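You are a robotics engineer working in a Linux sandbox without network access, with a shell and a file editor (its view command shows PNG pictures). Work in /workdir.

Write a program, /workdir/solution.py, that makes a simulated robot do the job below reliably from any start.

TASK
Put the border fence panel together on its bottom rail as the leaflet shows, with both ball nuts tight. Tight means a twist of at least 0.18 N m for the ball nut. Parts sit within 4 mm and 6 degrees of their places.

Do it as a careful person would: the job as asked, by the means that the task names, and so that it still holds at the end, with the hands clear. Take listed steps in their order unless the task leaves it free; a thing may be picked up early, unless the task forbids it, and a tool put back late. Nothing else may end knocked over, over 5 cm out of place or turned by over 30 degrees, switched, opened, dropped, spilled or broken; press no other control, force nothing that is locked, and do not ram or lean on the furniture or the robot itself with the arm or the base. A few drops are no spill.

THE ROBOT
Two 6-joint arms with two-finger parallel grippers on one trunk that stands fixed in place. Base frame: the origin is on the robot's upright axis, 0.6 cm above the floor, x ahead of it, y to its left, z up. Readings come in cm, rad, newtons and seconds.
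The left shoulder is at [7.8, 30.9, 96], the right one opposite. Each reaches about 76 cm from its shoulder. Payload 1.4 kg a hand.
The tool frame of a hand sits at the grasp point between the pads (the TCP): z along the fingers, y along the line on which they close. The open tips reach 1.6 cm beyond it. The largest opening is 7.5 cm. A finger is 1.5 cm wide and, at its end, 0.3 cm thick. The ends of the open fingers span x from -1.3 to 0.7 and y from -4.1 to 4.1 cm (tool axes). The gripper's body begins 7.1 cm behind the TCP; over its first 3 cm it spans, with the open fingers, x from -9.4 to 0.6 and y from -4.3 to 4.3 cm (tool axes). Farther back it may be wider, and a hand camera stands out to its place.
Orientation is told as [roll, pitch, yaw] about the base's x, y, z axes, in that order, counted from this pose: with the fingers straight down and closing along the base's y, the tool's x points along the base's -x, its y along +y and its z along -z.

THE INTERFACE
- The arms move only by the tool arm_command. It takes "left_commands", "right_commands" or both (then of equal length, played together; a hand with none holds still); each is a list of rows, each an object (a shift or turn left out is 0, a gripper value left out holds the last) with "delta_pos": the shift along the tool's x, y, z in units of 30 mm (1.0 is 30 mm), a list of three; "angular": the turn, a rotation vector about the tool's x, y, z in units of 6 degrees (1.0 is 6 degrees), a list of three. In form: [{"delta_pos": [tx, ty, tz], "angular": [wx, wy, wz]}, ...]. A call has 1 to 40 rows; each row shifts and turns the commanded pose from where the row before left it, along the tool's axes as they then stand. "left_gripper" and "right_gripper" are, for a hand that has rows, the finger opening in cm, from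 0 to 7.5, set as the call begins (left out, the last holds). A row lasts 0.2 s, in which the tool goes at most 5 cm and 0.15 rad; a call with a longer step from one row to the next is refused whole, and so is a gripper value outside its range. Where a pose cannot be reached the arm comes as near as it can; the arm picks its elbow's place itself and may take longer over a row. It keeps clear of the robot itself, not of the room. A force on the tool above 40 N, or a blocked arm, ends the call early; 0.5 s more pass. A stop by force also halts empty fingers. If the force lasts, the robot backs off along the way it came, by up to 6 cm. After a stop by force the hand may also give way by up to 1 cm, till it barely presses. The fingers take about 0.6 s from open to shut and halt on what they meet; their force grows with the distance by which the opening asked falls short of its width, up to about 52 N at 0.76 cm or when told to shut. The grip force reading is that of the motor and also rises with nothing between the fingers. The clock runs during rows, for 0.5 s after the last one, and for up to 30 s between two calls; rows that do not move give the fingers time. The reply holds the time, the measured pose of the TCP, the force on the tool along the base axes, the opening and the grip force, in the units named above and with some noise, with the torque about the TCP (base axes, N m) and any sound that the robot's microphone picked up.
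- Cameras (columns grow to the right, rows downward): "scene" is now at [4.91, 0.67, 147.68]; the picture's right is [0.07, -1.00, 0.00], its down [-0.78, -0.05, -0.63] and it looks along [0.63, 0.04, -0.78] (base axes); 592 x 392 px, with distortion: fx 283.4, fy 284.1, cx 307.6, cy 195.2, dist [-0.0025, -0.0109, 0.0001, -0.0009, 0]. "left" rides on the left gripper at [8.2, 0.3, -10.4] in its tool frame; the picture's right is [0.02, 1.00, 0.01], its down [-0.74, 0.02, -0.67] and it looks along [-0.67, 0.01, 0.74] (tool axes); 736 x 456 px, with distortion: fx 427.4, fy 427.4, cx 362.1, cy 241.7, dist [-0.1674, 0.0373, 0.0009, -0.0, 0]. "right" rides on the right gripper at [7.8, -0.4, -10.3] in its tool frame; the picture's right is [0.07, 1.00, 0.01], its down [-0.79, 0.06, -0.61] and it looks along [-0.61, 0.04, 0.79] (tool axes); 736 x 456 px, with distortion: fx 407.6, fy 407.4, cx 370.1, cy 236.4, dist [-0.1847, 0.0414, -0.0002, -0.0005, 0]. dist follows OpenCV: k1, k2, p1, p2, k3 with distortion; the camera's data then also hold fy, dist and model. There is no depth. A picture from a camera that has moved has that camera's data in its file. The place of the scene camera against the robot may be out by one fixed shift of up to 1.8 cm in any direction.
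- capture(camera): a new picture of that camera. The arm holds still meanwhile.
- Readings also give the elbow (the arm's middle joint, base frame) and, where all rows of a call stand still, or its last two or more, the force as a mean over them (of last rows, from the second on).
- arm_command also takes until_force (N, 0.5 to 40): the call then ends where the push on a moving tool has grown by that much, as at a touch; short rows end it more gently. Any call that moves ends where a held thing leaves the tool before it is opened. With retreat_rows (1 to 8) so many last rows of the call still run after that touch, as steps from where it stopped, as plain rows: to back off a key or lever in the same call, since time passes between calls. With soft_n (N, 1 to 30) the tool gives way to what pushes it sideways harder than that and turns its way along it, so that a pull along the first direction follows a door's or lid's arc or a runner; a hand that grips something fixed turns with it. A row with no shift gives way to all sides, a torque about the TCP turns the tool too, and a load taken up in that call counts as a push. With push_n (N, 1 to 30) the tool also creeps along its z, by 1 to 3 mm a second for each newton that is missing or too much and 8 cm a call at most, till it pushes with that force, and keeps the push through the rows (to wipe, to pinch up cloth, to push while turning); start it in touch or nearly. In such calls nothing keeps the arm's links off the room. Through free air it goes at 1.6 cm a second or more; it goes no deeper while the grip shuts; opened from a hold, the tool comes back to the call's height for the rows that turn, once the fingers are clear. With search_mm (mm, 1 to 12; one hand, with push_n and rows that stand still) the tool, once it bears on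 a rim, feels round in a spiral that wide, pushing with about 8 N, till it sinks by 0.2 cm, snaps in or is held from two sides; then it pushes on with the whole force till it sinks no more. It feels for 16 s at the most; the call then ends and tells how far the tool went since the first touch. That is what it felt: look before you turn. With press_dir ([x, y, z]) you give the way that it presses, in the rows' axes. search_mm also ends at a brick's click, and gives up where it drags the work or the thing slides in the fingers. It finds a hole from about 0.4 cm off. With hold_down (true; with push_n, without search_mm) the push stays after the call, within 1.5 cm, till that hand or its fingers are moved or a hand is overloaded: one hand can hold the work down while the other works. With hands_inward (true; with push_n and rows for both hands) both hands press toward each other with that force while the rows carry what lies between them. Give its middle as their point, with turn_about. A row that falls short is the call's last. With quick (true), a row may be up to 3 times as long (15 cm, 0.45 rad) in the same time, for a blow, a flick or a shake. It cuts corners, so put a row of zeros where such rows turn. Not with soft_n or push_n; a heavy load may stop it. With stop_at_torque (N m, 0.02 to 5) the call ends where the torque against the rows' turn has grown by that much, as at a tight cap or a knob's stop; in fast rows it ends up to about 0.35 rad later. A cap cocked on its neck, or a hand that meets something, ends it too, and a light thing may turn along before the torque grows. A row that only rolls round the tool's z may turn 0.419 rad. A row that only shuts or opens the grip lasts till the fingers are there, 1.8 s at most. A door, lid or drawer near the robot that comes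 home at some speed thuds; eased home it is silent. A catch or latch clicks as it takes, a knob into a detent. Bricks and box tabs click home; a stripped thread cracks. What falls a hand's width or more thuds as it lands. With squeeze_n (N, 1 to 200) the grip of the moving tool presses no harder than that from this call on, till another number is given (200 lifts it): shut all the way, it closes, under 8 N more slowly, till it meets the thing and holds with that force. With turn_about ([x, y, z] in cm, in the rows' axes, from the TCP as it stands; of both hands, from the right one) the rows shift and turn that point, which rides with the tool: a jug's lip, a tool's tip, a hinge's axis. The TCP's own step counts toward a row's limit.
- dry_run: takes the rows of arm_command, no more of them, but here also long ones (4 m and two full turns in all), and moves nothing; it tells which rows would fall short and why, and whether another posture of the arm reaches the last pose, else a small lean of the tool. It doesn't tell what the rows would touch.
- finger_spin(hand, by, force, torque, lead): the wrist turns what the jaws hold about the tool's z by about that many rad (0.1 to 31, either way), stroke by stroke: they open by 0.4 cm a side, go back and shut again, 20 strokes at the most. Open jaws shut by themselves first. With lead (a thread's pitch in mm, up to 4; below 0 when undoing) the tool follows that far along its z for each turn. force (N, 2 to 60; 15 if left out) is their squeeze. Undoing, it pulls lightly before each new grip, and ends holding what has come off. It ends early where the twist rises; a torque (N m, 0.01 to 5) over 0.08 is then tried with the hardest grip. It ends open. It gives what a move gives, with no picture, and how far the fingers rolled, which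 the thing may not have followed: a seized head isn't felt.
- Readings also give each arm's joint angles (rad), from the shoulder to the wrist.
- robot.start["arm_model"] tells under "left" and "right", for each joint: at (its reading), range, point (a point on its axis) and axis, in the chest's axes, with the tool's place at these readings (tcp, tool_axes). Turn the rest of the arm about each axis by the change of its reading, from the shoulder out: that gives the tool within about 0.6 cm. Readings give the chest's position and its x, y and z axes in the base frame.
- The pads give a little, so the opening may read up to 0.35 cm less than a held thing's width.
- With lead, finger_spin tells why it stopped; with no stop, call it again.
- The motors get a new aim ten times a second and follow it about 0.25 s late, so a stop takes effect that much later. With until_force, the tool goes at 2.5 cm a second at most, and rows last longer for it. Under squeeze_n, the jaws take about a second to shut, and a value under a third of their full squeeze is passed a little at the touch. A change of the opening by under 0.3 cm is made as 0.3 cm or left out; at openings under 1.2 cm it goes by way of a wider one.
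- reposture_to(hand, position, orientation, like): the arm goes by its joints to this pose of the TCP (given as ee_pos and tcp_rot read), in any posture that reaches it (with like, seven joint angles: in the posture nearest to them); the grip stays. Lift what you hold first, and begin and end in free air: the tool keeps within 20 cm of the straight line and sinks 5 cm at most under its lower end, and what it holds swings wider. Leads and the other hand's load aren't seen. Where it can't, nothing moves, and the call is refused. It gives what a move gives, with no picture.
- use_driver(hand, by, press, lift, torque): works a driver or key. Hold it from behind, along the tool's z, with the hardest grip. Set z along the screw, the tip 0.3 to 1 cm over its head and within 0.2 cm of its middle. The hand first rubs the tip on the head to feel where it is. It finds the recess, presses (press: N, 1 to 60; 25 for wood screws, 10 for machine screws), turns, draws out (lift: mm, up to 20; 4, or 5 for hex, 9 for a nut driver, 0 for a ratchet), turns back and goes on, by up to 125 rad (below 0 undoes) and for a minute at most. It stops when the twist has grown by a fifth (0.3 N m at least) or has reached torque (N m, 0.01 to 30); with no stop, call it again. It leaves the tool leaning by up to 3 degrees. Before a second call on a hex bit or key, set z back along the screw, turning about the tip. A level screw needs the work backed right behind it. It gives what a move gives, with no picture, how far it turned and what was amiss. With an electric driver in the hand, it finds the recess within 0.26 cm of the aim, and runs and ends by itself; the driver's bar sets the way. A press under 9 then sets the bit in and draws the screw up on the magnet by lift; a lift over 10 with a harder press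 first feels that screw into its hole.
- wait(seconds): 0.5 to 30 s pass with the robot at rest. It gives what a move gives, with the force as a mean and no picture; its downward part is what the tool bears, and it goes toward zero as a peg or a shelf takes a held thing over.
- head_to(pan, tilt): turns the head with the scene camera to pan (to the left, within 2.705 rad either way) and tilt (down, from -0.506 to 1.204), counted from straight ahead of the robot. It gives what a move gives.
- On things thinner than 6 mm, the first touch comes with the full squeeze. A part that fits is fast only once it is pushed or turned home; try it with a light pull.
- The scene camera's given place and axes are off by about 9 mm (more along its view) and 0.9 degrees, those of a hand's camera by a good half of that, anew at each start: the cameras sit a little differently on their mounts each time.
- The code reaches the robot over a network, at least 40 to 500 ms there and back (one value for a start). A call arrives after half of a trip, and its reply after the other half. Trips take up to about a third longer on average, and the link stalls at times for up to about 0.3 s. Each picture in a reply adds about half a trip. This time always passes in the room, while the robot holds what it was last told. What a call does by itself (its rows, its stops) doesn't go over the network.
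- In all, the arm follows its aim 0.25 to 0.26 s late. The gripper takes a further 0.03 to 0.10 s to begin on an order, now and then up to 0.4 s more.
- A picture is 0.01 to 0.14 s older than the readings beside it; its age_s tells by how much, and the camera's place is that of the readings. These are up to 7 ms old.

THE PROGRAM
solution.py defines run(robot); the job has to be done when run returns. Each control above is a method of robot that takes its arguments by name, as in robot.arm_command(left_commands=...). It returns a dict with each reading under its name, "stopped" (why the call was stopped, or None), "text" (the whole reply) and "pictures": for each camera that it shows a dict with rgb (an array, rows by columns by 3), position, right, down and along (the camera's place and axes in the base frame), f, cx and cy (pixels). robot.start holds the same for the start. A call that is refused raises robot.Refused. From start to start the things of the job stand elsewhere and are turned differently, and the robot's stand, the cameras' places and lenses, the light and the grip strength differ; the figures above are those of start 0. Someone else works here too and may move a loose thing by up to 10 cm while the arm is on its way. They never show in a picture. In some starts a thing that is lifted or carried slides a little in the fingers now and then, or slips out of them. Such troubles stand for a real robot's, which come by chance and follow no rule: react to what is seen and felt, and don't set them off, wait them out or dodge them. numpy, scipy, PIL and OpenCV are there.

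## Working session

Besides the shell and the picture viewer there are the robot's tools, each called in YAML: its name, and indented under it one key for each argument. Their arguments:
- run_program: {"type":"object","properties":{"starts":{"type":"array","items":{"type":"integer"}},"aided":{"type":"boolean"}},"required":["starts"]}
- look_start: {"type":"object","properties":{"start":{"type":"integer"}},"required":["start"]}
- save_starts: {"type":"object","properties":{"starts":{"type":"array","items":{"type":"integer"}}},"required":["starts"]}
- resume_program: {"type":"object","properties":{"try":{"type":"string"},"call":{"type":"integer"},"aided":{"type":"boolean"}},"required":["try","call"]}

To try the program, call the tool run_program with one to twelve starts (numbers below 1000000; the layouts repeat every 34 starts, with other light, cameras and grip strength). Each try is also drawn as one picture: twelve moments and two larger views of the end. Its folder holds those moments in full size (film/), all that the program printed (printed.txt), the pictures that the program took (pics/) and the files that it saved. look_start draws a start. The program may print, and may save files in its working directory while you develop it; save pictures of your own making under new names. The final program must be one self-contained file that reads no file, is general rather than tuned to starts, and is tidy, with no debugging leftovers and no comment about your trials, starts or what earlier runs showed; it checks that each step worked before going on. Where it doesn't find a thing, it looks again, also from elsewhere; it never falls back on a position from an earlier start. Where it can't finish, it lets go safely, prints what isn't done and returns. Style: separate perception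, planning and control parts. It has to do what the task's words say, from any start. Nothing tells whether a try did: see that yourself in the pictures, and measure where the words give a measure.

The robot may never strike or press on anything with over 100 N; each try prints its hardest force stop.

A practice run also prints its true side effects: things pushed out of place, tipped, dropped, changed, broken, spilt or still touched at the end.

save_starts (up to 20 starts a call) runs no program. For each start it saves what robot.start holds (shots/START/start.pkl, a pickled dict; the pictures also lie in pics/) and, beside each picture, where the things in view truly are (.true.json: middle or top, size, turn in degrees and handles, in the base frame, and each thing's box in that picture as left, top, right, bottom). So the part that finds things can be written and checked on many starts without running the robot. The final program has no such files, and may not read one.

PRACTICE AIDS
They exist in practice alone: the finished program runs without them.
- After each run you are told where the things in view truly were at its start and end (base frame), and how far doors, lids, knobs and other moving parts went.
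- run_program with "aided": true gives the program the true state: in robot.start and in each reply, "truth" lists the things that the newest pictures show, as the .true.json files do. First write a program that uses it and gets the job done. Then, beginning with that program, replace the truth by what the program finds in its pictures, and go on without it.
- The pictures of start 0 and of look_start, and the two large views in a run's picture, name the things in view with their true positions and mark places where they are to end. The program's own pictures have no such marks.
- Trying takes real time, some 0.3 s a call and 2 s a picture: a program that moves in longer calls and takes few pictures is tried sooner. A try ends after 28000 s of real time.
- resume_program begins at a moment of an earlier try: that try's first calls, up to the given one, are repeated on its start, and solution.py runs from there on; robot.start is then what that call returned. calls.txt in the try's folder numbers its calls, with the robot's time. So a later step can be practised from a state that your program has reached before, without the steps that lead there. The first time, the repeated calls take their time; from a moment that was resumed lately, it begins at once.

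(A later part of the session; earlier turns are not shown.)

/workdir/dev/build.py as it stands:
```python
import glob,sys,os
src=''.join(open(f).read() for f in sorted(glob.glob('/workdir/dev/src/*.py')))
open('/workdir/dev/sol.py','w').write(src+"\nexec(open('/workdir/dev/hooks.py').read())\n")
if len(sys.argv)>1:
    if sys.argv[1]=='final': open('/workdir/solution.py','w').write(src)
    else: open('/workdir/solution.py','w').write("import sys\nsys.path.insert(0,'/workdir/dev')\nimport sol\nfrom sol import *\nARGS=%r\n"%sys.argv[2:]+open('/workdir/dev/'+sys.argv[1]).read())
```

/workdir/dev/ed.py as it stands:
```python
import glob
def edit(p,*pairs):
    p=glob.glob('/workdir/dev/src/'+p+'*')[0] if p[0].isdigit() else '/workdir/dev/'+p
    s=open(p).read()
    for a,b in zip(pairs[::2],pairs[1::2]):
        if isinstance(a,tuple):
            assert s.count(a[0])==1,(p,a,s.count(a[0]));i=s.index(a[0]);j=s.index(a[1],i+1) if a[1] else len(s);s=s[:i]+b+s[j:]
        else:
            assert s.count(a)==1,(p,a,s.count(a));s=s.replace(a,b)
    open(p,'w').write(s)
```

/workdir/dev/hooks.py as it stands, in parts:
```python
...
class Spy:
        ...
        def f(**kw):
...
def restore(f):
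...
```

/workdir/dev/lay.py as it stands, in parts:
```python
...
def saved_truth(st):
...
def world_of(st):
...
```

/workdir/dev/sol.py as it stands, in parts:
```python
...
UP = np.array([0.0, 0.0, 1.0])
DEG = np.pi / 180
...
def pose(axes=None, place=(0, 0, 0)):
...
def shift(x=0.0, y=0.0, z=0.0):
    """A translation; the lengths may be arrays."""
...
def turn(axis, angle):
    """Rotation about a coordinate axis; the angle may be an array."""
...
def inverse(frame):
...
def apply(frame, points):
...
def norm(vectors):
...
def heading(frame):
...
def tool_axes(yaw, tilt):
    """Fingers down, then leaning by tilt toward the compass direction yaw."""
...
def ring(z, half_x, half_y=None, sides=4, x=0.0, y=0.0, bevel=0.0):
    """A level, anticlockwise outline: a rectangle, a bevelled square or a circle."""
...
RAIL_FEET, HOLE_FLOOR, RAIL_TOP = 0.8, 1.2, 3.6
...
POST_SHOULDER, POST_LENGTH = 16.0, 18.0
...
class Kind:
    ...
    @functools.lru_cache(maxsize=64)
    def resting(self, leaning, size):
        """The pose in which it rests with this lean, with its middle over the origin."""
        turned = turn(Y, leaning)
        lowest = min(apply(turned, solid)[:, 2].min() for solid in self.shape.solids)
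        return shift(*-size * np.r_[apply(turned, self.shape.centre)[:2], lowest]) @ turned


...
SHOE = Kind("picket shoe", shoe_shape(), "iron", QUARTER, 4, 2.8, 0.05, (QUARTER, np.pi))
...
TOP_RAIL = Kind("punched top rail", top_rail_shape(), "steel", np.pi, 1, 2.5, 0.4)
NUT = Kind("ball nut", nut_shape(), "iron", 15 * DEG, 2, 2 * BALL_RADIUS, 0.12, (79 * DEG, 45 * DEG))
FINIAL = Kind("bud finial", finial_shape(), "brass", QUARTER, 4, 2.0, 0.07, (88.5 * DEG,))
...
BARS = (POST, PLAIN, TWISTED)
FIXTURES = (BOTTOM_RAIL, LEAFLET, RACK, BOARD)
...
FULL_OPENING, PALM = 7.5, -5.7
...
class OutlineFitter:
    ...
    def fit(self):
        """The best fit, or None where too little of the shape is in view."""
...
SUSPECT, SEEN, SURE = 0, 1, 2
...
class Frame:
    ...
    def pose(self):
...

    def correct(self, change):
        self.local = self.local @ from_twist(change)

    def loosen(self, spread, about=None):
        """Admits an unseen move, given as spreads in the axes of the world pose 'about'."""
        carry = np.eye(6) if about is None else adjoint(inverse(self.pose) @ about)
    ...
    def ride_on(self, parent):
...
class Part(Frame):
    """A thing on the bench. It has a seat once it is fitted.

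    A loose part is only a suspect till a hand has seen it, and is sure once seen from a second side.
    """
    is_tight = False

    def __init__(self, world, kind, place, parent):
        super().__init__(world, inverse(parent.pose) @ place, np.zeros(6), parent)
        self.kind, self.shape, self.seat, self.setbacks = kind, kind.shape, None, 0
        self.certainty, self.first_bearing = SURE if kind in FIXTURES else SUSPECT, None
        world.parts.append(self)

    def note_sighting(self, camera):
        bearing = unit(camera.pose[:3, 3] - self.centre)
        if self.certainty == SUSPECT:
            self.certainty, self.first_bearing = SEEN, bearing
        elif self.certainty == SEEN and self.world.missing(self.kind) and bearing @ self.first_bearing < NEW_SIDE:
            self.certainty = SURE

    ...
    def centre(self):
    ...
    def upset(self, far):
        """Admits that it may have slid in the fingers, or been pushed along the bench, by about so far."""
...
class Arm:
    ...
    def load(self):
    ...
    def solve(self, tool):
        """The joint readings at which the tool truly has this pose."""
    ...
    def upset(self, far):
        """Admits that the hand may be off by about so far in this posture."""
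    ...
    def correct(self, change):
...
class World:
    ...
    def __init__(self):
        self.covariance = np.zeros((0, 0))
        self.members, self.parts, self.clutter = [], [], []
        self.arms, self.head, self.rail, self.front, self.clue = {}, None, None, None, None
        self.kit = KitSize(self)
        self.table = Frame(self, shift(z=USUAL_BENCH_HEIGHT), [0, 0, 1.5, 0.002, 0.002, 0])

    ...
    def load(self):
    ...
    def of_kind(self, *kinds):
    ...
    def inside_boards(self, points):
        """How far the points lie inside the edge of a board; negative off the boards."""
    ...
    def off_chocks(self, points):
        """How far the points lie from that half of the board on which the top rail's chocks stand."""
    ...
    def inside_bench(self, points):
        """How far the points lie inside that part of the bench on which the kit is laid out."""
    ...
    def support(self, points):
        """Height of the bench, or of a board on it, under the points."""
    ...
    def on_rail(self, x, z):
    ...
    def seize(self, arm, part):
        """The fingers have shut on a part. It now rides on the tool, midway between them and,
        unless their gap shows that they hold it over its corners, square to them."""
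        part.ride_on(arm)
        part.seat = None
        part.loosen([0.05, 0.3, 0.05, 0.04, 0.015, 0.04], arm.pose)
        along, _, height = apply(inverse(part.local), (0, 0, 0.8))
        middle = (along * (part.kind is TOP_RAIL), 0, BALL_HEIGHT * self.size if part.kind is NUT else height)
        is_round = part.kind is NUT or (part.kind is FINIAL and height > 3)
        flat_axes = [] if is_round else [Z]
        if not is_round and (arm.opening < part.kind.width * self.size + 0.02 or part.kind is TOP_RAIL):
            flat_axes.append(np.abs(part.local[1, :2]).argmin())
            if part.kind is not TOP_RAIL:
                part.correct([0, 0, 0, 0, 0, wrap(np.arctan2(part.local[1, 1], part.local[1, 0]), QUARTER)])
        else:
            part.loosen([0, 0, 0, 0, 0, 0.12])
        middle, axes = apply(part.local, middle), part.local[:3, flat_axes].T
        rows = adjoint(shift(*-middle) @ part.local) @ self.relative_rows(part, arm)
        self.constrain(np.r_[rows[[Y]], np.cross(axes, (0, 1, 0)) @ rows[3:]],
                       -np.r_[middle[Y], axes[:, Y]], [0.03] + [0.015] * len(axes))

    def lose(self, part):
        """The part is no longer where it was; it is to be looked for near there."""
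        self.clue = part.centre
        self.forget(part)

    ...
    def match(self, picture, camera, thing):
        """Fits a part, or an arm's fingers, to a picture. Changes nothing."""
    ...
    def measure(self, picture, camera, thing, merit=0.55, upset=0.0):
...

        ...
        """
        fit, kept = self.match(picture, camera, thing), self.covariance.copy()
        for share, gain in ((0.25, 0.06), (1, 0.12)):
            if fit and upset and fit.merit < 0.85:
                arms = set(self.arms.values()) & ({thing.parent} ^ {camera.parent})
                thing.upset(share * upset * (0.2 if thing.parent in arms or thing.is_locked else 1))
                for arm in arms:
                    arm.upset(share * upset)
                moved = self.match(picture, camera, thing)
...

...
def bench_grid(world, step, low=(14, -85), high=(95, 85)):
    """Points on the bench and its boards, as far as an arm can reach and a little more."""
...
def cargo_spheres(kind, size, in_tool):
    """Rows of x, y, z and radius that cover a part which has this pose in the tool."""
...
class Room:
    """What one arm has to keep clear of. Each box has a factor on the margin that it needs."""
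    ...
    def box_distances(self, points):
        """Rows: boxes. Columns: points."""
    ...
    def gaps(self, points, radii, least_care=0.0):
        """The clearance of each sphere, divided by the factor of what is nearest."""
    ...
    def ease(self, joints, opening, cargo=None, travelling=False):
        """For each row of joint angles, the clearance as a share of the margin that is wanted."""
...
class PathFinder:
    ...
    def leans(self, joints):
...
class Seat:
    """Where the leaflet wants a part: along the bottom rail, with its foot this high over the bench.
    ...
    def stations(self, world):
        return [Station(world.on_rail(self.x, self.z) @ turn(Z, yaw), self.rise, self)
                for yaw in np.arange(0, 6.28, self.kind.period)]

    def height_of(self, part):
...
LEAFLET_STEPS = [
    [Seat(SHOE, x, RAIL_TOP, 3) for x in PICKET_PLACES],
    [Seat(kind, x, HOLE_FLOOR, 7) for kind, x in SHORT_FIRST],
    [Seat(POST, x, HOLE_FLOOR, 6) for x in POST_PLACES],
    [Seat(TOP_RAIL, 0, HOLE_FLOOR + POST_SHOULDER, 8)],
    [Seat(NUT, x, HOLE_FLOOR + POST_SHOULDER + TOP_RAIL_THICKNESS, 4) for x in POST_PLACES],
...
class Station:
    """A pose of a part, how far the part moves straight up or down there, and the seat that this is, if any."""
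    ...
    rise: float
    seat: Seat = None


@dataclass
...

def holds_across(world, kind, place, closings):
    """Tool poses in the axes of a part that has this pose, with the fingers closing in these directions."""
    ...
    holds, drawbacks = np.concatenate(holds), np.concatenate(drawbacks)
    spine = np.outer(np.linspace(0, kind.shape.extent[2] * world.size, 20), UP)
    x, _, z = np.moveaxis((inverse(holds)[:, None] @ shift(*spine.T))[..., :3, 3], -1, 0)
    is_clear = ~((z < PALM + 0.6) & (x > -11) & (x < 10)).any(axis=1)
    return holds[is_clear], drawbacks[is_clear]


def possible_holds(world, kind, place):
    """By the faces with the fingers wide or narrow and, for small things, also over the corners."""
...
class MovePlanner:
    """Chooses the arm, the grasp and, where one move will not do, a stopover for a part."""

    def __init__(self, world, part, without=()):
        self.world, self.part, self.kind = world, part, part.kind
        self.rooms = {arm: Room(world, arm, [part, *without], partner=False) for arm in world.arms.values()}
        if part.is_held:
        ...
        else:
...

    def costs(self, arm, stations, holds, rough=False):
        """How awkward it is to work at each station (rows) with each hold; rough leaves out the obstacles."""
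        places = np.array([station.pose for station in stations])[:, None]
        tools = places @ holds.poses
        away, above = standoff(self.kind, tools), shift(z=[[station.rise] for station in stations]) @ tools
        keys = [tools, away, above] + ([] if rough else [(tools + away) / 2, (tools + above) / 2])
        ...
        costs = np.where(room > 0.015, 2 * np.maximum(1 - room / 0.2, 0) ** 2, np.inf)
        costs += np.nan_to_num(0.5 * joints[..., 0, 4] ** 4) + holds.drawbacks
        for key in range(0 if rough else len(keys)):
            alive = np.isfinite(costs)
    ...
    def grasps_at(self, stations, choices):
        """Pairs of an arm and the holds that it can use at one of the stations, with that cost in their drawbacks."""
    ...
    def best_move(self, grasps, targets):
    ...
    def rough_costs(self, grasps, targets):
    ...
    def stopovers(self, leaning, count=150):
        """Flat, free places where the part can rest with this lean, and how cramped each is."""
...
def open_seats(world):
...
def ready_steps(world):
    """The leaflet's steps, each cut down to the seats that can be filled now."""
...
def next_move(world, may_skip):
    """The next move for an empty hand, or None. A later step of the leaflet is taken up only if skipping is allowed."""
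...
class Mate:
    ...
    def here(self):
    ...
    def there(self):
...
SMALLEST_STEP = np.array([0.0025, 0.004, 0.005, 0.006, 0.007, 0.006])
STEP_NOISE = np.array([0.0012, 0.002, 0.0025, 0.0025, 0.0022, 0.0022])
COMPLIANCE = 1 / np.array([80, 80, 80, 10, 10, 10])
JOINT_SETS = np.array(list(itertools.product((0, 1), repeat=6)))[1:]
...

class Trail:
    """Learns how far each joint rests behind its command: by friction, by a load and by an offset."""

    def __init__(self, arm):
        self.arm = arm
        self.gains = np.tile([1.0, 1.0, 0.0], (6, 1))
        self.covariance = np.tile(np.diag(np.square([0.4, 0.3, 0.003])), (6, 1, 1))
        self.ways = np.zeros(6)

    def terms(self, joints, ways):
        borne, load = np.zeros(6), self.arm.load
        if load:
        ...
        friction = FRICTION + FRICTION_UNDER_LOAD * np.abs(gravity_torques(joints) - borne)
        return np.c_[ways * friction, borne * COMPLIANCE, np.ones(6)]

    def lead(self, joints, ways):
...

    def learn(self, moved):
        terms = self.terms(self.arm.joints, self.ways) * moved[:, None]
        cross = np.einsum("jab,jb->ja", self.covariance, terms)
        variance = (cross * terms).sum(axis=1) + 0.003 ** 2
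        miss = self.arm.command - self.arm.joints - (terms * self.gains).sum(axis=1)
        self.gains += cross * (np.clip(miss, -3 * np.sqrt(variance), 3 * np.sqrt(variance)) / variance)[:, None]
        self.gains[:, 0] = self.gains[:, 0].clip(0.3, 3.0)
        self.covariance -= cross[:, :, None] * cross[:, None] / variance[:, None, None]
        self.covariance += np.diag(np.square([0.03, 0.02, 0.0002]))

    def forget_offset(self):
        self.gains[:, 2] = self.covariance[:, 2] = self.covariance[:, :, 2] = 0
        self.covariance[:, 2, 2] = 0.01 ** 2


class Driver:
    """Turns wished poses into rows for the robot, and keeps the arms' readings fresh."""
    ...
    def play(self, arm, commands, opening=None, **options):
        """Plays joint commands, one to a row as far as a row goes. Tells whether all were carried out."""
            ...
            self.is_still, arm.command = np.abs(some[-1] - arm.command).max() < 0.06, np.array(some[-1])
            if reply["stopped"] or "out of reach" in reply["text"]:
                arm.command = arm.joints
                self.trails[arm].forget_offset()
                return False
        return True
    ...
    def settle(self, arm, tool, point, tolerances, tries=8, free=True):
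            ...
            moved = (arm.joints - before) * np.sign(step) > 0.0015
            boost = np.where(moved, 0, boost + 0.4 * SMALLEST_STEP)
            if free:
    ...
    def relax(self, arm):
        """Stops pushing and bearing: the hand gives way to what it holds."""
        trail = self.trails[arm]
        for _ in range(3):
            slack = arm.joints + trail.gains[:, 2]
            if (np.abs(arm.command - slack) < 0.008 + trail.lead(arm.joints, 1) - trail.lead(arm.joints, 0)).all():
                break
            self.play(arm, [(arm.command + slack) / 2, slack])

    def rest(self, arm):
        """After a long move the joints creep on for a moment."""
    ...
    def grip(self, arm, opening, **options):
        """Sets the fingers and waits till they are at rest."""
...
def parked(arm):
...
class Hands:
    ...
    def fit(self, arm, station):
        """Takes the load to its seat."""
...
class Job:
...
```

View /workdir/tmp/a.png

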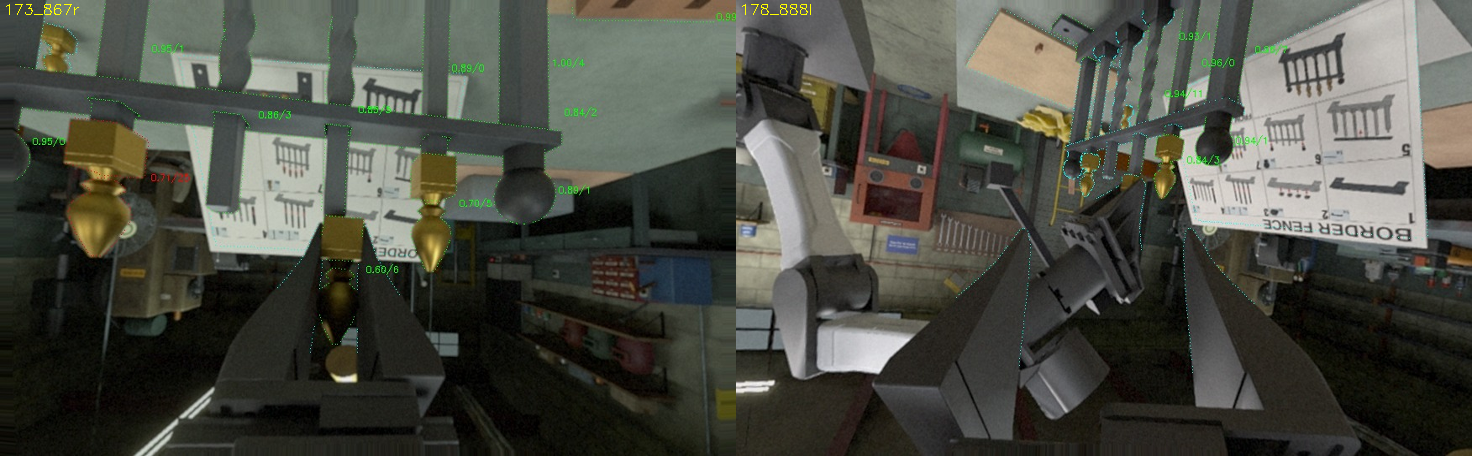

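```bash
cd /workdir/dev; grep -h '!!' ../runs/036_start*/log.txt | cut -c1-200; python3 - <<'E'
import numpy as np
for run in ('036_start10','036_start2'):
  rows=[l.split() for l in open(f'/workdir/runs/{run}/joints.txt') if ' right ' in l]
  prev=None;out=[]
  for r in rows:
    v=np.array(r[5:],float)
    if prev is not None and abs(v[0]-prev[0])>0.15: out.append('%s:q%.1f %+d'%(r[0],v[0],round(v[6]*1e3))+'><'[int(v[12]<0)])
    prev=v
  print(run,' '.join(out))
E
python3 - <<'E'
from sol import *
import glob
for n in (sorted(int(f.split('_')[-1][:-4]) for f in glob.glob('/workdir/runs/036_start10/ck_*'))[-12:]):
    j=restore('/workdir/runs/036_start10/ck_%d.pkl'%n);t=j.driver.trails[j.world.arms['right']];print(n,t.gains[:,0],(t.gains[:,2]*1e3).round())
E
```

```text
[179 493] !! arm_command stopped in row 5 (left hand): the held thing left the tool; the commanded pose is now the measured one stopped in row 5 (left hand): the held thing left the tool; the commande
[427 773] !! arm_command None heard: thud
036_start10 19:q0.6 +4> 35:q0.0 -8< 65:q-0.9 -7< 156:q0.2 +8> 168:q0.3 +3> 210:q-0.9 -2< 215:q0.4 +3> 241:q-0.9 -2< 246:q0.1 +3> 303:q0.2 +2> 338:q0.7 +2> 362:q-0.9 -8< 367:q0.1 +4> 397:q0.4 +3> 430:q0.2 +1> 441:q0.8 +5> 484:q1.0 +5> 491:q-0.9 -25< 611:q0.3 -6> 624:q0.4 -4> 634:q0.6 +0> 641:q0.4 -9< 763:q-0.9 +47< 803:q-0.3 +20> 819:q0.6 +3> 838:q-0.2 +27> 855:q0.9 +2> 935:q0.0 +4< 955:q0.7 +4> 974:q-0.9 +31< 979:q0.4 +7> 982:q-0.9 +26<
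036_start2 19:q0.3 +8> 28:q-0.0 -1< 44:q-0.4 -6< 47:q0.5 +3> 50:q-0.9 -8< 56:q0.4 +1> 65:q0.6 +7> 68:q-0.8 -4< 113:q-0.1 +4> 137:q-0.9 +2< 141:q-0.1 +12> 153:q0.3 +6> 168:q-0.1 +6> 193:q0.2 +8> 213:q-0.9 +11< 215:q0.4 +5> 221:q-0.9 +3< 239:q0.2 +9> 279:q-0.9 +1< 283:q-0.1 +10> 323:q-0.9 +11< 327:q-0.1 +6> 359:q-0.9 +6< 364:q-0.4 +8> 402:q0.0 +9> 443:q0.6 +6> 456:q0.4 +5> 477:q-0.2 +7> 489:q0.3 +6> 537:q-0.1 -3< 549:q0.4 +9> 559:q0.7 +7> 565:q-0.9 -3< 714:q-1.1 +3< 727:q0.5 +6< 740:q0.7 +7> 751:q-0.1 -5< 762:q0.5 +10> 769:q0.2 -4< 780:q-0.1 +8> 783:q0.2 -4< 786:q-0.1 +12> 789:q0.2 -1< 792:q-0.1 +7> 795:q0.2 -1< 798:q-0.1 +5> 801:q0.2 +0< 804:q-0.1 +7> 807:q0.2 -2< 817:q0.2 +2< 827:q0.2 -1< 837:q0.2 +1< 847:q0.2 +1< 856:q0.6 +15> 869:q0.4 +0< 887:q-0.5 +2< 899:q0.2 +8> 914:q-0.6 -4< 928:q0.3 +12> 945:q-0.3 +0< 956:q0.2 +10> 972:q-0.9 -8< 977:q0.2 +13> 980:q-0.9 -1<
623 [0.88 0.94 0.96 1.09 0.95 1.39] [-5. -6.  6. -5.  3. -3.]
638 [0.82 1.01 0.8  0.96 1.07 1.3 ] [ -5. -14.   2. -11.   9. -11.]
761 [0.64 1.24 1.14 1.18 0.74 1.2 ] [ 10.  30.  -4. -25.  -3.   6.]
781 [0.52 1.16 1.26 1.27 0.51 0.98] [ 14.  26.  -1. -27.  -8.  13.]
801 [0.52 1.16 1.26 1.27 0.51 0.98] [ 14.  26.  -1. -27.  -8.  13.]
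817 [0.59 1.04 1.39 1.2  0.61 0.9 ] [ 15.  27.  -2. -24.  -6.  13.]
835 [0.56 1.06 0.88 1.07 0.78 1.09] [ 11.  28.  -5. -25.  -4.   9.]
854 [0.99 1.42 1.09 1.36 0.86 1.45] [ 16.  35.  -7. -31.  -8.  14.]
933 [1.85 1.31 1.22 1.78 1.05 1.46] [  6.  32. -11. -28.  -4.   4.]
954 [1.61 1.45 1.45 1.36 1.11 1.23] [  7.  35. -16. -22.  -4.   5.]
972 [1.32 1.38 1.43 1.46 1.   1.06] [  5.  35. -14. -24.  -4.   4.]
981 [1.11 1.29 1.42 1.42 0.85 0.98] [  6.  33. -12. -25.  -4.   5.]
```

```bash
cd /workdir/dev; sed -n 650,651p ../runs/036_start10/calls.txt | cut -c1-300; ./J 036_start10 655 700 | cut -c1-110 | awk 'NR%2==1' | head -20; cat > e14.py <<'E'
def run(robot):
    robot=Spy(robot);j=Job(robot);w=j.world;a=w.arms['right'];d=j.driver
    tool=shift(40,-25,105)
    way=a.solve(tool@tool_axes(np.arange(-1.2,1.21,.135),0.3));mid=way[len(way)//2]
    def probe(tag):
        d.play(a,[mid+.1,mid,mid]);x=a.command-a.joints
        d.play(a,[mid-.1,mid,mid]);print(tag,((x+a.command-a.joints)*500).round(1))
    probe('start');probe('again')
    for n in range(2):
        for k in range(5): d.play(a,way);d.play(a,way[::-1])
        probe('strokes')
    for n in range(2):
        for k in range(10): d.play(a,[a.command])
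        probe('idle')
    for n in range(2):
        for k in range(5): d.grip(a,0,squeeze_n=40);d.grip(a,5)
        probe('grips')
    for n in range(2):
        for k in range(4): d.play(a,[parked(a)]);d.play(a,[mid])
        probe('travel')
E
python3 build.py e14.py
```

```text
650 1098.9 s arm_command
651 1099.0 s capture
655 r 3.11 0.457 0.737 -0.715 1.437 -0.365 1.258 | 2 -6 1 1 -3 5 | F -9 -6 -0
658 r 5.21 0.361 0.731 -0.707 1.429 0.382 -1.365 | -9 -2 -1 1 15 -18 | F -11 -4 -4
660 r 3.09 0.361 0.736 -0.717 1.438 0.386 -1.367 | -8 -7 9 -8 11 -16 | F 3 1 3
662 r 5.19 0.459 0.737 -0.716 1.440 -0.366 1.260 | 1 -6 3 -4 -3 3 | F -6 -4 -3
665 r 3.08 0.360 0.737 -0.712 1.433 0.386 -1.368 | -5 -10 9 -6 11 -15 | F -7 -2 -2
667 r 3.08 0.462 0.736 -0.709 1.435 -0.368 1.265 | 2 -4 0 0 0 -2 | F -6 -4 -0
670 r 5.18 0.362 0.730 -0.697 1.424 0.379 -1.361 | -7 -1 -5 2 17 -21 | F -9 -2 -4
672 r 3.12 0.362 0.734 -0.706 1.429 0.386 -1.367 | -7 -6 4 -2 10 -15 | F -4 -1 0
674 r 5.22 0.461 0.734 -0.703 1.431 -0.370 1.264 | 2 -3 -4 2 2 0 | F -4 -3 -2
677 r 3.09 0.362 0.735 -0.705 1.426 0.386 -1.365 | -6 -8 6 -3 10 -17 | F -4 -1 -1
679 r 3.09 0.460 0.738 -0.707 1.431 -0.368 1.262 | 3 -6 0 -1 0 2 | F -8 -5 0
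682 r 5.19 0.363 0.720 -0.675 1.410 0.382 -1.367 | -7 8 -20 11 14 -16 | F -8 -2 -4
684 r 3.11 0.362 0.729 -0.693 1.421 0.386 -1.365 | -6 -2 -2 1 11 -17 | F -6 -1 -0
686 r 5.21 0.461 0.733 -0.699 1.424 -0.368 1.265 | 3 -2 -3 4 0 -1 | F 0 -1 0
689 r 3.07 0.361 0.728 -0.691 1.421 0.386 -1.368 | -5 -1 -4 -1 10 -14 | F -7 -2 -1
691 r 3.07 0.461 0.726 -0.686 1.415 -0.368 1.265 | 3 6 -16 12 0 -1 | F -7 -5 1
694 r 5.17 0.360 0.720 -0.676 1.407 0.382 -1.363 | -5 7 -16 11 14 -19 | F -6 -1 -2
696 r 3.04 0.359 0.726 -0.687 1.415 0.388 -1.370 | -4 1 -5 2 8 -13 | F -7 -2 -0
698 r 5.24 0.459 0.730 -0.695 1.424 -0.366 1.260 | 3 1 -5 1 -2 4 | F 0 0 0
```

run_program:
  starts: [10]
  aided: true

```text
start 10: the program ran to its end; ended at 220 s after 106 calls; force stops 0; side effects: none; picture: runs/037_start10/film.png
truly, at the start (base frame, cm): bottom rail middle [47.9, 2.4, 76.2], turned -89.0 degrees; picket shoe middle [37.4, 56.6, 75.3], turned 130.0 degrees; plain picket middle [47.4, 45.6, 85.2], turned 100.0 degrees; bud finial middle [38.1, -7.0, 77.4], turned 83.0 degrees; picket shoe middle [46.5, 22.3, 75.9], turned 93.0 degrees; twisted picket middle [48.4, 39.8, 86.2], turned 100.0 degrees; bud finial middle [69.6, -30.1, 77.4], turned -10.0 degrees; picket shoe middle [62.9, 27.6, 75.3], turned -65.0 degrees; twisted picket middle [49.4, 34.0, 86.2], turned 9.0 degrees; bud finial middle [45.5, -29.7, 78.3], turned -56.0 degrees; picket shoe middle [27.4, 9.9, 75.3], turned -82.0 degrees; plain picket middle [50.5, 28.2, 85.2], turned -164.0 degrees; bud finial middle [59.6, -40.3, 78.3], turned 110.0 degrees; end post middle [38.7, 39.2, 84.4], turned 100.0 degrees; end post middle [40.1, 31.2, 84.4], turned 100.0 degrees; punched top rail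 middle [47.4, -21.0, 76.5], turned 19.0 degrees
truly, at the end (base frame, cm): bottom rail middle [47.9, 2.4, 76.2], turned -89.0 degrees; picket shoe middle [37.4, 56.6, 75.3], turned 130.0 degrees; plain picket middle [47.4, 45.6, 85.2], turned 100.0 degrees; bud finial middle [38.1, -7.0, 77.4], turned 83.0 degrees; picket shoe middle [46.5, 22.3, 75.9], turned 93.0 degrees; twisted picket middle [48.4, 39.8, 86.2], turned 100.0 degrees; bud finial middle [69.6, -30.1, 77.4], turned -10.0 degrees; picket shoe middle [62.9, 27.6, 75.3], turned -65.0 degrees; twisted picket middle [49.4, 34.0, 86.2], turned 9.0 degrees; bud finial middle [45.5, -29.7, 78.3], turned -56.0 degrees; picket shoe middle [27.4, 9.9, 75.3], turned -82.0 degrees; plain picket middle [50.5, 28.2, 85.2], turned -164.0 degrees; bud finial middle [59.6, -40.3, 78.3], turned 110.0 degrees; end post middle [38.7, 39.2, 84.4], turned 100.0 degrees; end post middle [40.1, 31.2, 84.4], turned 100.0 degrees; punched top rail middle [47.4, -21.0, 76.5], turned 19.0 degrees
start [ 1.9  1.2 -2.6 -0.1 -1.   1.5]
again [ 1.3 -7.8 10.5 -3.4  0.3  1.5]
strokes [ -6.4 -18.4  17.8  -8.5  16.  -12. ]
strokes [-7.  -3.7 -2.5  4.7 14.2 -9.7]
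idle [-6.4 -6.9  6.9 -0.1 11.  -9.9]
idle [-7.8 -1.2 -9.2  4.2 11.2 -9.3]
grips [ -9.2   2.1 -12.2   6.6  12.2 -13.4]
grips [-3.8 -1.2 -3.   2.5  9.1 -4.2]
travel [-2.  -8.6 13.7 -3.8  9.1 -5.3]
travel [ -2.4 -15.5  18.9  -7.5   9.5  -8.5]
```

```bash
cd /workdir/dev; cp -r src src_v2; python3 - <<'E'
from ed import edit
edit('60',
('class Trail:','    def terms'),'''class Trail:
    """Learns how far each joint rests behind its command, by friction and by a load. What is left
    over shows that the robot's commanded pose has drifted from the one reckoned here."""

    def __init__(self, arm):
        self.arm = arm
        self.gains = np.ones((6, 2))
        self.covariance = np.tile(np.diag(np.square([0.4, 0.3, 0.004])), (6, 1, 1))
        self.ways = np.zeros(6)

''',
"np.c_[ways * friction, borne * COMPLIANCE, np.ones(6)]","np.c_[ways * friction, borne * COMPLIANCE]",
('    def learn(self, moved):','class Driver'),'''    def learn(self, moved):
        arm = self.arm
        terms = np.c_[self.terms(arm.joints, self.ways), np.ones(6)] * moved[:, None]
        cross = np.einsum("jab,jb->ja", self.covariance, terms)
        variance = (cross * terms).sum(axis=1) + TRAIL_NOISE ** 2
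        miss = (arm.command - arm.joints - self.lead(arm.joints, self.ways)) / np.sqrt(variance)
        change = cross * (miss.clip(-3, 3) / np.sqrt(variance))[:, None]
        self.gains, arm.command = (self.gains + change[:, :2]).clip(0.3, 3.0), arm.command - change[:, 2]
        self.covariance -= cross[:, :, None] * cross[:, None] / variance[:, None, None]
        self.covariance += np.diag(np.square([0.03, 0.02, 0]))

    def admit_drift(self, spread):
        self.covariance[:, 2, 2] += spread ** 2


''',
"COMPLIANCE = 1","TRAIL_NOISE = np.array([0.002, 0.004, 0.006, 0.004, 0.003, 0.003])\nCOMPLIANCE = 1",
'''            if reply["stopped"] or "out of reach" in reply["text"]:
                arm.command = arm.joints
                self.trails[arm].forget_offset()
''','''            self.trails[arm].admit_drift(0.0003 * np.sqrt(len(some)) + 0.001 * (opening is not None))
            if reply["stopped"] or "out of reach" in reply["text"]:
                arm.command = arm.joints
                self.trails[arm].admit_drift(0.01)
''',
"boost = np.where(moved, 0, boost + 0.4 * SMALLEST_STEP)","boost = np.where(moved, 0, np.minimum(boost + 0.4 * np.abs(step), 0.015))",
('        trail = self.trails[arm]\n        for _ in range(3):\n            slack','    def rest'),'''        for _ in range(3):
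            friction = self.trails[arm].lead(arm.joints, 1) - self.trails[arm].lead(arm.joints, 0)
            if (np.abs(arm.command - arm.joints) < 0.008 + friction).all():
                break
            self.play(arm, [(arm.command + arm.joints) / 2, arm.joints])

''')
edit('52',
'''        return [Station(world.on_rail(self.x, self.z) @ turn(Z, yaw), self.rise, self)
                for yaw in np.arange(0, 6.28, self.kind.period)]
''','''        """The top rail's holes leave it room to go on aslant, which is easier to reach."""
        slants = np.array([0, 3, -3, 5, -5, 7, -7] if self.kind is TOP_RAIL else [0]) * DEG
        return [Station(world.on_rail(self.x, self.z) @ turn(Z, yaw) @ turn(X, slant), self.rise, self, 130 * slant ** 2)
                for yaw in np.arange(0, 6.28, self.kind.period) for slant in slants]
''',
"[Seat(TOP_RAIL, 0, HOLE_FLOOR + POST_SHOULDER, 8)]","[Seat(TOP_RAIL, 0, HOLE_FLOOR + POST_SHOULDER, 7.5)]",
"    seat: Seat = None\n","    seat: Seat = None\n    drawback: float = 0.0\n",
('    spine = np.outer(np.linspace(0, kind','    return holds[is_clear]'),'''    x, _, z = np.moveaxis((inverse(holds)[:, None] @ shift(*spine_of(kind).T * world.size))[..., :3, 3], -1, 0)
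    is_clear = ~((z < np.where(x < 2, PALM + 0.6, PALM - 2 * (kind is TOP_RAIL))) & (x > -11) & (x < 11)).any(axis=1)
''',
"def holds_across(",'''def spine_of(kind):
    """Points along a part's longest axis."""
    extent = kind.shape.extent
    return kind.shape.centre + np.outer(np.linspace(-0.5, 0.5, 30), extent * np.eye(3)[extent.argmax()])


def holds_across(''',
"        places = np.array([station.pose for station in stations])[:, None]\n",
"        places = shift(z=self.slack) @ np.array([station.pose for station in stations])[:, None]\n",
"shift(z=[[station.rise] for station in stations])","shift(z=[[station.rise - 2 * self.slack] for station in stations])",
"        costs += np.nan_to_num(0.5 * joints[..., 0, 4] ** 4) + holds.drawbacks\n",
"        costs += np.nan_to_num(0.5 * joints[..., 0, 4] ** 4) + holds.drawbacks + [[station.drawback] for station in stations]\n",
'''    """Chooses the arm, the grasp and, where one move will not do, a stopover for a part."""
''','''    """Chooses the arm, the grasp and, where one move will not do, a stopover for a part.
    A held part is never quite where it was planned to be in the fingers, and is given some slack."""
''',
"        self.world, self.part, self.kind = world, part, part.kind\n","        self.world, self.part, self.kind, self.slack = world, part, part.kind, 0.3 * part.is_held\n",
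)
edit('30',
"        is_round = part.kind is NUT or","        is_round = part.kind is NUT or",
'''        part.ride_on(arm)
        part.seat = None
''','''        part.haunts = [part.pose]
        part.ride_on(arm)
        part.seat = None
''',
"        self.kind, self.shape, self.seat, self.setbacks = kind, kind.shape, None, 0\n",
"        self.kind, self.shape, self.seat, self.setbacks, self.haunts = kind, kind.shape, None, 0, []\n",
'''    A loose part is only a suspect till a hand has seen it, and is sure once seen from a second side.
''','''    A loose part is only a suspect till a hand has seen it, and is sure once seen from a second side.
    The haunts of a held part are the poses that it came from and is bound for.
''',
'''    def note_sighting(self, camera):''','''    def correct(self, change):
        """A nut's turn about its own axis cannot be seen, and is left as it is."""
        super().correct(np.r_[change[:5], 0] if self.kind is NUT else change)

    def note_sighting(self, camera):''',
"self.members, self.parts, self.clutter = [], [], []","self.members, self.parts, self.clutter, self.hunches = [], [], [], []",
'''        """The part is no longer where it was; it is to be looked for near there."""
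        self.clue = part.centre
''','''        """The part is no longer where it was; it is to be looked for near there, and at its haunts."""
        self.clue = part.centre
        self.hunches += [(part.kind, place) for place in (part.haunts if part.is_held else [part.pose])]
''',
('        fit, kept = self.match(picture, camera, thing), self.covariance.copy()','                for arm in arms:'),
'''        fit, kept = self.match(picture, camera, thing), self.covariance.copy()
        for share, gain in ((0.25, 0.06), (1, 0.12)) if fit and upset else ():
            arms = set(self.arms.values()) & ({thing.parent} ^ {camera.parent})
            is_kept_still = thing.parent in arms or thing.is_locked
            if fit.merit < (0.7 if is_kept_still or thing.kind in FIXTURES else 0.85):
                thing.upset(share * upset * (0.2 if is_kept_still else 1))
''')
E
cat > h5.py <<'E'
# offline run of the whole plan: h5.py moved(0/1) starts..
from sol import *
import sys
mv=int(sys.argv[1])
for st in map(int,sys.argv[2:]):
    w=world_of(st);rnd=np.random.default_rng(st+100*mv);t0=time.time()
    for a in w.arms.values(): a.joints=a.command=parked(a)
    for k in range(200*bool(mv)):
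        an=rnd.uniform(0,6.28);T=shift(*rnd.uniform(4,10)*np.r_[np.cos(an),np.sin(an)])@w.rail.pose@turn(Z,rnd.uniform(-.2,.2))
        sp=apply(T,np.r_[ring(0,2,6.5,x=14),ring(0,2,6.5,x=-14),np.outer(np.linspace(-15,15,9),(1,0,0))])
        if w.inside_boards(sp).max()<0 and min(norm((sp-p.centre)[:,:2]).min() for p in w.parts if p.is_loose)>3: w.rail.local=inverse(w.table.pose)@T;break
    while len(w.of_kind(NUT))<2:
        c=np.r_[rnd.uniform(25,75),rnd.uniform(-65,20),0];c[2]=w.support(c)
        if w.inside_bench(c)>2 and abs(w.inside_boards(c))>1.8 and norm(c[:2]-(6,-30))<66 and Room(w,None,(),False).gaps((c+3*UP)[None],0,1)[0]>2.95 and min(norm((c-p.centre)[:2]) for p in w.parts)>5 and apply(inverse(w.rail.pose),c)[1]<18:
            Part(w,NUT,shift(*c)@turn(Z,rnd.uniform(0,6.28))@NUT.resting(NUT.leans[0],w.size),w.table).certainty=SURE
    out=[];skip=False
    for k in range(50):
        if not open_seats(w): break
        m=next_move(w,False) or next_move(w,False)
        if not m:
            kind=ready_steps(w)[0][0].kind;m=next_move(w,True)
            if not skip or not m: out.append('%s %s%s'%('SKIP' if m else 'NONE',kind.name,[p.centre[:2].round() for p in w.of_kind(kind) if not p.seat]));skip=True
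            if not m: break
        p=m.part;p.setbacks+=.25*(not m.target.seat)
        if not m.target.seat or m.cost>3: out.append('%s%s %s %.1f %s->%s'%('DRAG '*(m.opening==0),p.kind.name.split()[-1],m.arm.name[0],m.cost,p.centre[:2].astype(int),'seat' if m.target.seat else m.target.pose[:2,3].astype(int)))
        p.seat=m.target.seat;p.local=inverse(p.parent.pose)@(w.on_rail(p.seat.x,p.seat.z) if p.seat else m.target.pose)
    print(st,w.rail.centre[:2].astype(int),'%.0fs'%(time.time()-t0),' | '.join(o for o in out if not(o.startswith('nut') and float(o.split()[2])<5))[:600],flush=True)
E
python3 build.py; export OMP_NUM_THREADS=1; (python3 h5.py 0 0 1 2 3 4 5 6 7 8 9 10 > /tmp/a.txt 2>&1 & python3 h5.py 0 11 12 13 14 15 16 17 18 19 20 21 > /tmp/b.txt 2>&1; wait); cat /tmp/a.txt /tmp/b.txt
```

```text
0 [ 50 -12] 3s shoe l 3.1 [46 30]->[33  1] | NONE ball nut[array([55., -3.]), array([ 57., -13.])]
1 [42  3] 6s DRAG shoe l 18.5 [41 39]->[40 45] | finial r 4.3 [53  0]->seat
2 [ 48 -15] 6s DRAG shoe r 8.3 [ 72 -11]->[ 60 -21]
3 [48  3] 12s post l 1.1 [41 41]->[32 28] | finial r 1.0 [ 39 -24]->[35 -8] | finial r 1.0 [ 50 -25]->[ 52 -35] | finial r 1.0 [ 52 -35]->[ 52 -29] | finial r 1.0 [ 52 -29]->[ 56 -29] | finial r 1.0 [ 56 -29]->[ 48 -27] | finial r 1.3 [ 48 -27]->[31  6] | NONE punched top rail[array([ 50., -20.])]
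4 [40  8] 5s 
5 [39 -3] 4s 
6 [46  0] 7s shoe l 6.5 [54 34]->[33  8]
7 [46 -5] 8s 
8 [46 10] 8s 
9 [41  3] 5s shoe l 3.4 [39 28]->seat
10 [47  2] 8s shoe l 4.4 [46 22]->[37 10]
11 [53  0] 14s SKIP picket shoe[array([78., 32.])] | DRAG shoe l 17.7 [77 32]->[67 43]
12 [ 46 -10] 6s finial r 1.1 [ 47 -29]->[ 25 -53]
13 [39 -2] 17s shoe l 2.6 [46 20]->[23 52] | DRAG shoe l 5.3 [21 38]->[19 47]
14 [54  6] 28s shoe l 5.4 [46 46]->[38 10] | finial r 1.2 [ 46 -30]->[ 48 -46] | finial r 1.2 [ 48 -25]->[ 55 -30] | finial r 1.1 [ 55 -30]->[ 49 -32] | finial r 1.0 [ 49 -32]->[ 46 -25] | finial r 1.1 [ 46 -25]->[ 47 -31] | finial r 1.1 [ 47 -31]->[ 50 -32] | finial r 1.0 [ 50 -32]->[ 56 -28] | finial r 1.0 [ 56 -28]->[ 50 -33] | finial r 1.0 [ 50 -33]->[ 61 -29] | finial r 1.1 [ 61 -29]->[ 54 -31] | finial r 1.0 [ 54 -31]->[ 47 -28] | finial r 1.1 [ 47 -28]->[ 50 -33] | finial r 1.0 [ 50 -33]->[ 46 -27] | finial r 1.0 [ 46 -27]->[40  8] | finial r 1.0 [39 -4]->[ 55 -27] | finial r 1.0 [ 55 -27]->[ 60 -29] 
15 [45  3] 9s finial r 2.7 [ 51 -14]->[ 41 -31]
16 [37 -2] 10s 
17 [40 29] 11s post l 1.0 [30 61]->[14 75] | DRAG shoe l 9.1 [35 59]->[32 68]
18 [ 46 -10] 7s 
19 [48 18] 8s shoe l 8.5 [47 55]->seat | finial r 4.1 [ 74 -21]->[35 10]
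20 [48 10] 5s shoe l 3.2 [26 36]->[38  3]
21 [ 43 -14] 9s DRAG shoe l 9.1 [52 21]->[51 27]
```

```bash
cd /workdir/dev; export OMP_NUM_THREADS=1; python3 - <<'E'
from sol import *
out=[];tl=[]
for st in range(22):
    w=world_of(st)
    for p in w.of_kind(SHOE,FINIAL,NUT):
        a,b,_=apply(inverse(w.rail.pose),p.centre)
        if abs(a)<21 and -9<b<22: out.append('%d:%s(%.0f,%.0f)'%(st,p.kind.name.split()[1][0],a,b))
    tl+=['%d:%s %d'%(st,t['name'].split()[-1],t['tilt']) for t in saved_truth(st) if t['tilt']>3]
print(*out);print(*tl)
E
```

```text
1:f(5,11) 2:f(20,10) 2:s(-15,18) 4:s(-20,-8) 5:f(15,17) 5:s(-11,19) 5:s(-17,18) 6:s(-19,2) 6:f(18,4) 9:s(-11,17) 10:s(-20,-1) 11:f(21,3) 12:f(19,3) 15:f(18,3) 17:f(20,5) 18:s(-19,-3) 20:s(-12,11) 21:f(7,11) 21:s(-20,-4)
0:rail 4 1:rail 4 3:nut 79 6:shoe 21 10:shoe 29 10:rail 4 12:finial 89 13:shoe 24 15:rail 4 17:rail 4 19:rail 4
```

```bash
cd /workdir/dev; python3 - <<'E'
from ed import edit
edit('52',
('    def stopovers(self, leaning','        if kind in BARS:\n            gaps'),'''    def stopovers(self, leaning):
        """Flat, free places where the part can rest with this lean, and how cramped each is."""
        world, kind, random = self.world, self.kind, np.random.default_rng()
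        count, margin = (1000, 1.0) if kind is TOP_RAIL else (150, 2.5)
        spots, room, free = bench_grid(world, 1.0), Room(world, None, [self.part], partner=False), np.zeros((200, 200))
        along, back, _ = apply(inverse(world.rail.pose), spots).T
        free[tuple(spots[:, :2].T.astype(int))] = np.min([
            room.box_distances(spots + UP)[~room.is_flat].min(axis=0), np.abs(world.inside_boards(spots)) + 0.5,
            world.inside_bench(spots), world.off_chocks(spots), np.maximum(np.abs(along) - 18, -back - 4)], axis=0)
        is_near = np.hypot(spots[:, 0] - 6, np.abs(spots[:, 1]) - 30) < 58
        spots = random.choice(spots[is_near & (free[tuple(spots[:, :2].T.astype(int))] > 1.5)], 25 * count)
        places = shift(*spots.T) @ turn(Z, random.uniform(-np.pi, np.pi, len(spots))) @ kind.resting(leaning, world.size)
        spheres = cargo_spheres(kind, world.size, np.eye(4))
        cells = np.round(places[:, :2, :3] @ spheres[:, :3].T + places[:, :2, 3:]).astype(int)
        gaps = (free[cells[:, 0], cells[:, 1]] - spheres[:, 3]).min(axis=1)
''',
"np.clip(gaps.max() - 1, 0.5, 2.5)","np.clip(gaps.max() - 1, 0.5, margin)")
edit('53',
'''    for part in wanted:
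        near =''','''    for part in (part for part in wanted if not MovePlanner(world, part).grasps):
        near =''')
E
python3 build.py; export OMP_NUM_THREADS=1; python3 h5.py 0 3 14; (python3 h5.py 1 0 1 2 3 4 5 6 7 8 9 10 > /tmp/a.txt 2>&1 & python3 h5.py 1 11 12 13 14 15 16 17 18 19 20 21 > /tmp/b.txt 2>&1; wait); cat /tmp/a.txt /tmp/b.txt | grep "NONE\|SKIP\|rail\|rror"
```

```text
3 [48  3] 11s post l 1.2 [41 41]->[32 28] | NONE punched top rail[array([ 50., -20.])]
14 [54  6] 9s shoe l 5.4 [46 46]->[37 17] | NONE punched top rail[array([ 51., -17.])]
0 [ 60 -10] 6s shoe l 3.1 [46 30]->[42 -2] | picket l 1.3 [50 31]->[37 38] | picket l 1.1 [54 27]->[32 34] | NONE punched top rail[array([ 59., -36.])]
1 [48  1] 12s DRAG shoe l 14.8 [41 39]->[40 45] | post l 1.3 [37 39]->[30 38] | rail r 5.0 [ 45 -23]->seat | finial l 8.9 [53  0]->[37 -7]
3 [41  5] 10s DRAG shoe l 4.5 [32 16]->[29 10] | NONE bud finial[]
8 [50 13] 5s NONE ball nut[array([66., -8.])]
11 [58 -2] 9s SKIP picket shoe[array([78., 32.])] | DRAG shoe l 12.7 [77 32]->[67 43] | NONE punched top rail[array([ 51., -28.])]
14 [58  9] 7s shoe l 5.4 [46 46]->[28 66] | NONE punched top rail[array([ 51., -17.])]
17 [38 23] 5s post l 1.0 [30 61]->[18 79] | DRAG shoe l 9.2 [35 59]->[32 68] | NONE ball nut[array([34., 18.])]
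19 [53 17] 3s shoe l 9.5 [47 55]->[43  7] | NONE ball nut[array([47., 18.])]
20 [55 10] 14s shoe l 3.2 [26 36]->[27 67] | DRAG shoe l 7.2 [58 24]->[63 21] | rail l 4.3 [ 52 -13]->seat | finial r 1.0 [ 50 -41]->[36 11] | finial r 1.0 [ 60 -37]->[36 -4]
21 [ 49 -16] 4s DRAG shoe l 7.7 [52 21]->[51 27] | shoe l 1.3 [51 27]->[40 -4] | NONE ball nut[array([ 58., -10.])]
```

```bash
cd /workdir/dev; export OMP_NUM_THREADS=1; cat > h3.py <<'E'
from sol import *
for st in (3,14):
    w=world_of(st);p=w.of_kind(TOP_RAIL)[0];seat=LEAFLET_STEPS[3][0]
    for step in LEAFLET_STEPS[:3]:
      for s in step:
        q=[q for q in w.of_kind(s.kind) if not q.seat]
        if q: q[0].seat=s;q[0].local=inverse(w.table.pose)@w.on_rail(s.x,s.z)
    pl=MovePlanner(w,p);t=seat.stations(w);so,cr=pl.stopovers(0)
    D=lambda g:[(a.name,len(h.poses),round(h.drawbacks[0],1),np.unique((np.arcsin(h.poses[:,2,0])/DEG).round())) for a,h in g]
    on=pl.grasps_at(t,possible_holds(w,p.kind,so[0].pose)[:1]);print(len(so),D(pl.grasps),'onward',D(on))
    a,b=pl.rough_costs(pl.grasps,so),pl.rough_costs(on,so);print(np.isfinite(a).sum(),np.isfinite(b).sum(),np.isfinite(a+b).sum())
    for i in np.argsort(a+b+cr)[:3]:
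        print(so[i].pose[:3,3],heading(so[i].pose)/DEG,a[i],b[i],cr[i],[getattr(pl.best_move(g,[so[i]]),'cost',None) for g in (pl.grasps,on)])
        for g in (pl.grasps,on):
          arm,h=g[0];k=pl.costs(arm,[so[i]],h,True).argmin();q=arm.solve(so[i].pose@h.poses[k]);c,r=arm.spheres(q,h.opening);gp=pl.rooms[arm].gaps(c,r);n=gp[2:].argmin()+2
          print('  ',pl.rooms[arm].ease(q[None],h.opening),apply(inverse(so[i].pose@h.poses[k]),c[n]),r[n],c[n][2]-w.bench)
E
python3 h3.py
```

```text
1000 [('right', 53, np.float64(0.0), array([-46., -40., -34., -28., -22., -16., -10.,  -4.,   2.,   8.,  14.])), ('right', 53, np.float64(0.6), array([-46., -40., -34., -28., -22., -16., -10.,  -4.,   2.,   8.,  14.]))] onward [('left', 74, np.float64(0.0), array([-70., -64., -58., -52., -46., -40., -34., -28., -22., -16., -10.]))]
126 935 126
[32.   4.  73.9] -51.58708212931065 0.007184761713580059 0.010569773039143643 0.0 [None, np.float64(0.010569773039143643)]
   [-1.42] [0.41 2.18 0.7 ] 0.21275423728813558 -0.025897167962938283
   [1.46] [0.45 2.12 1.4 ] 0.1519491525423729 0.3813146659411899
[31.  12.  73.9] -41.10772002763218 0.007400943712824741 0.010555453547030552 0.0 [None, np.float64(0.010555453547030552)]
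   [-1.42] [0.41 2.18 0.7 ] 0.21275423728813558 -0.02616496037428817
   [1.46] [0.45 2.12 1.4 ] 0.1519491525423729 0.3813372531886614
[35.   3.  73.9] -48.789913624405024 0.0074525333667918026 0.010558196981994755 0.0 [None, np.float64(0.010558196981994755)]
   [-1.42] [0.41 2.18 0.7 ] 0.21275423728813558 -0.026214448355460718
   [1.46] [ 0.45 -2.12  1.4 ] 0.1519491525423729 0.3813070626631543
1000 [('right', 50, np.float64(0.0), array([-52., -46., -40., -34., -28., -22., -16., -10.,  -4.,   2.,   8.])), ('right', 50, np.float64(0.6), array([-52., -46., -40., -34., -28., -22., -16., -10.,  -4.,   2.,   8.]))] onward [('left', 60, np.float64(0.9), array([-70., -64., -58., -52., -46., -40., -34., -28.,  14.,  20.,  26.,  32.,  38.,  44.]))]
111 732 44
[40.   9.  74.4] -60.598039242804795 0.027151855029957643 1.095392111993963 0.0 [None, np.float64(1.3661143720831075)]
   [-1.42] [0.41 2.22 0.7 ] 0.21275423728813558 -0.04566482532260352
   [0.26] [  9.19   1.02 -11.31] 1.9 2.8933461070434703
[41.   6.  74.4] -68.87663201250571 0.007412143168078088 1.1161363214580375 0.0 [None, np.float64(1.1174991905993563)]
   [-1.42] [0.41 2.22 0.7 ] 0.21275423728813558 -0.015559449128076608
   [1.27] [0.45 2.15 1.4 ] 0.1519491525423729 0.3516522646079778
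[39.   8.  74.4] -68.74304901337563 0.007185316964684604 1.1242704909896228 0.0 [None, np.float64(1.379188170035991)]
   [-1.42] [0.41 2.22 0.7 ] 0.21275423728813558 -0.015572936113201763
   [0.26] [  9.19   1.02 -11.31] 1.9 2.8933257659362113
```

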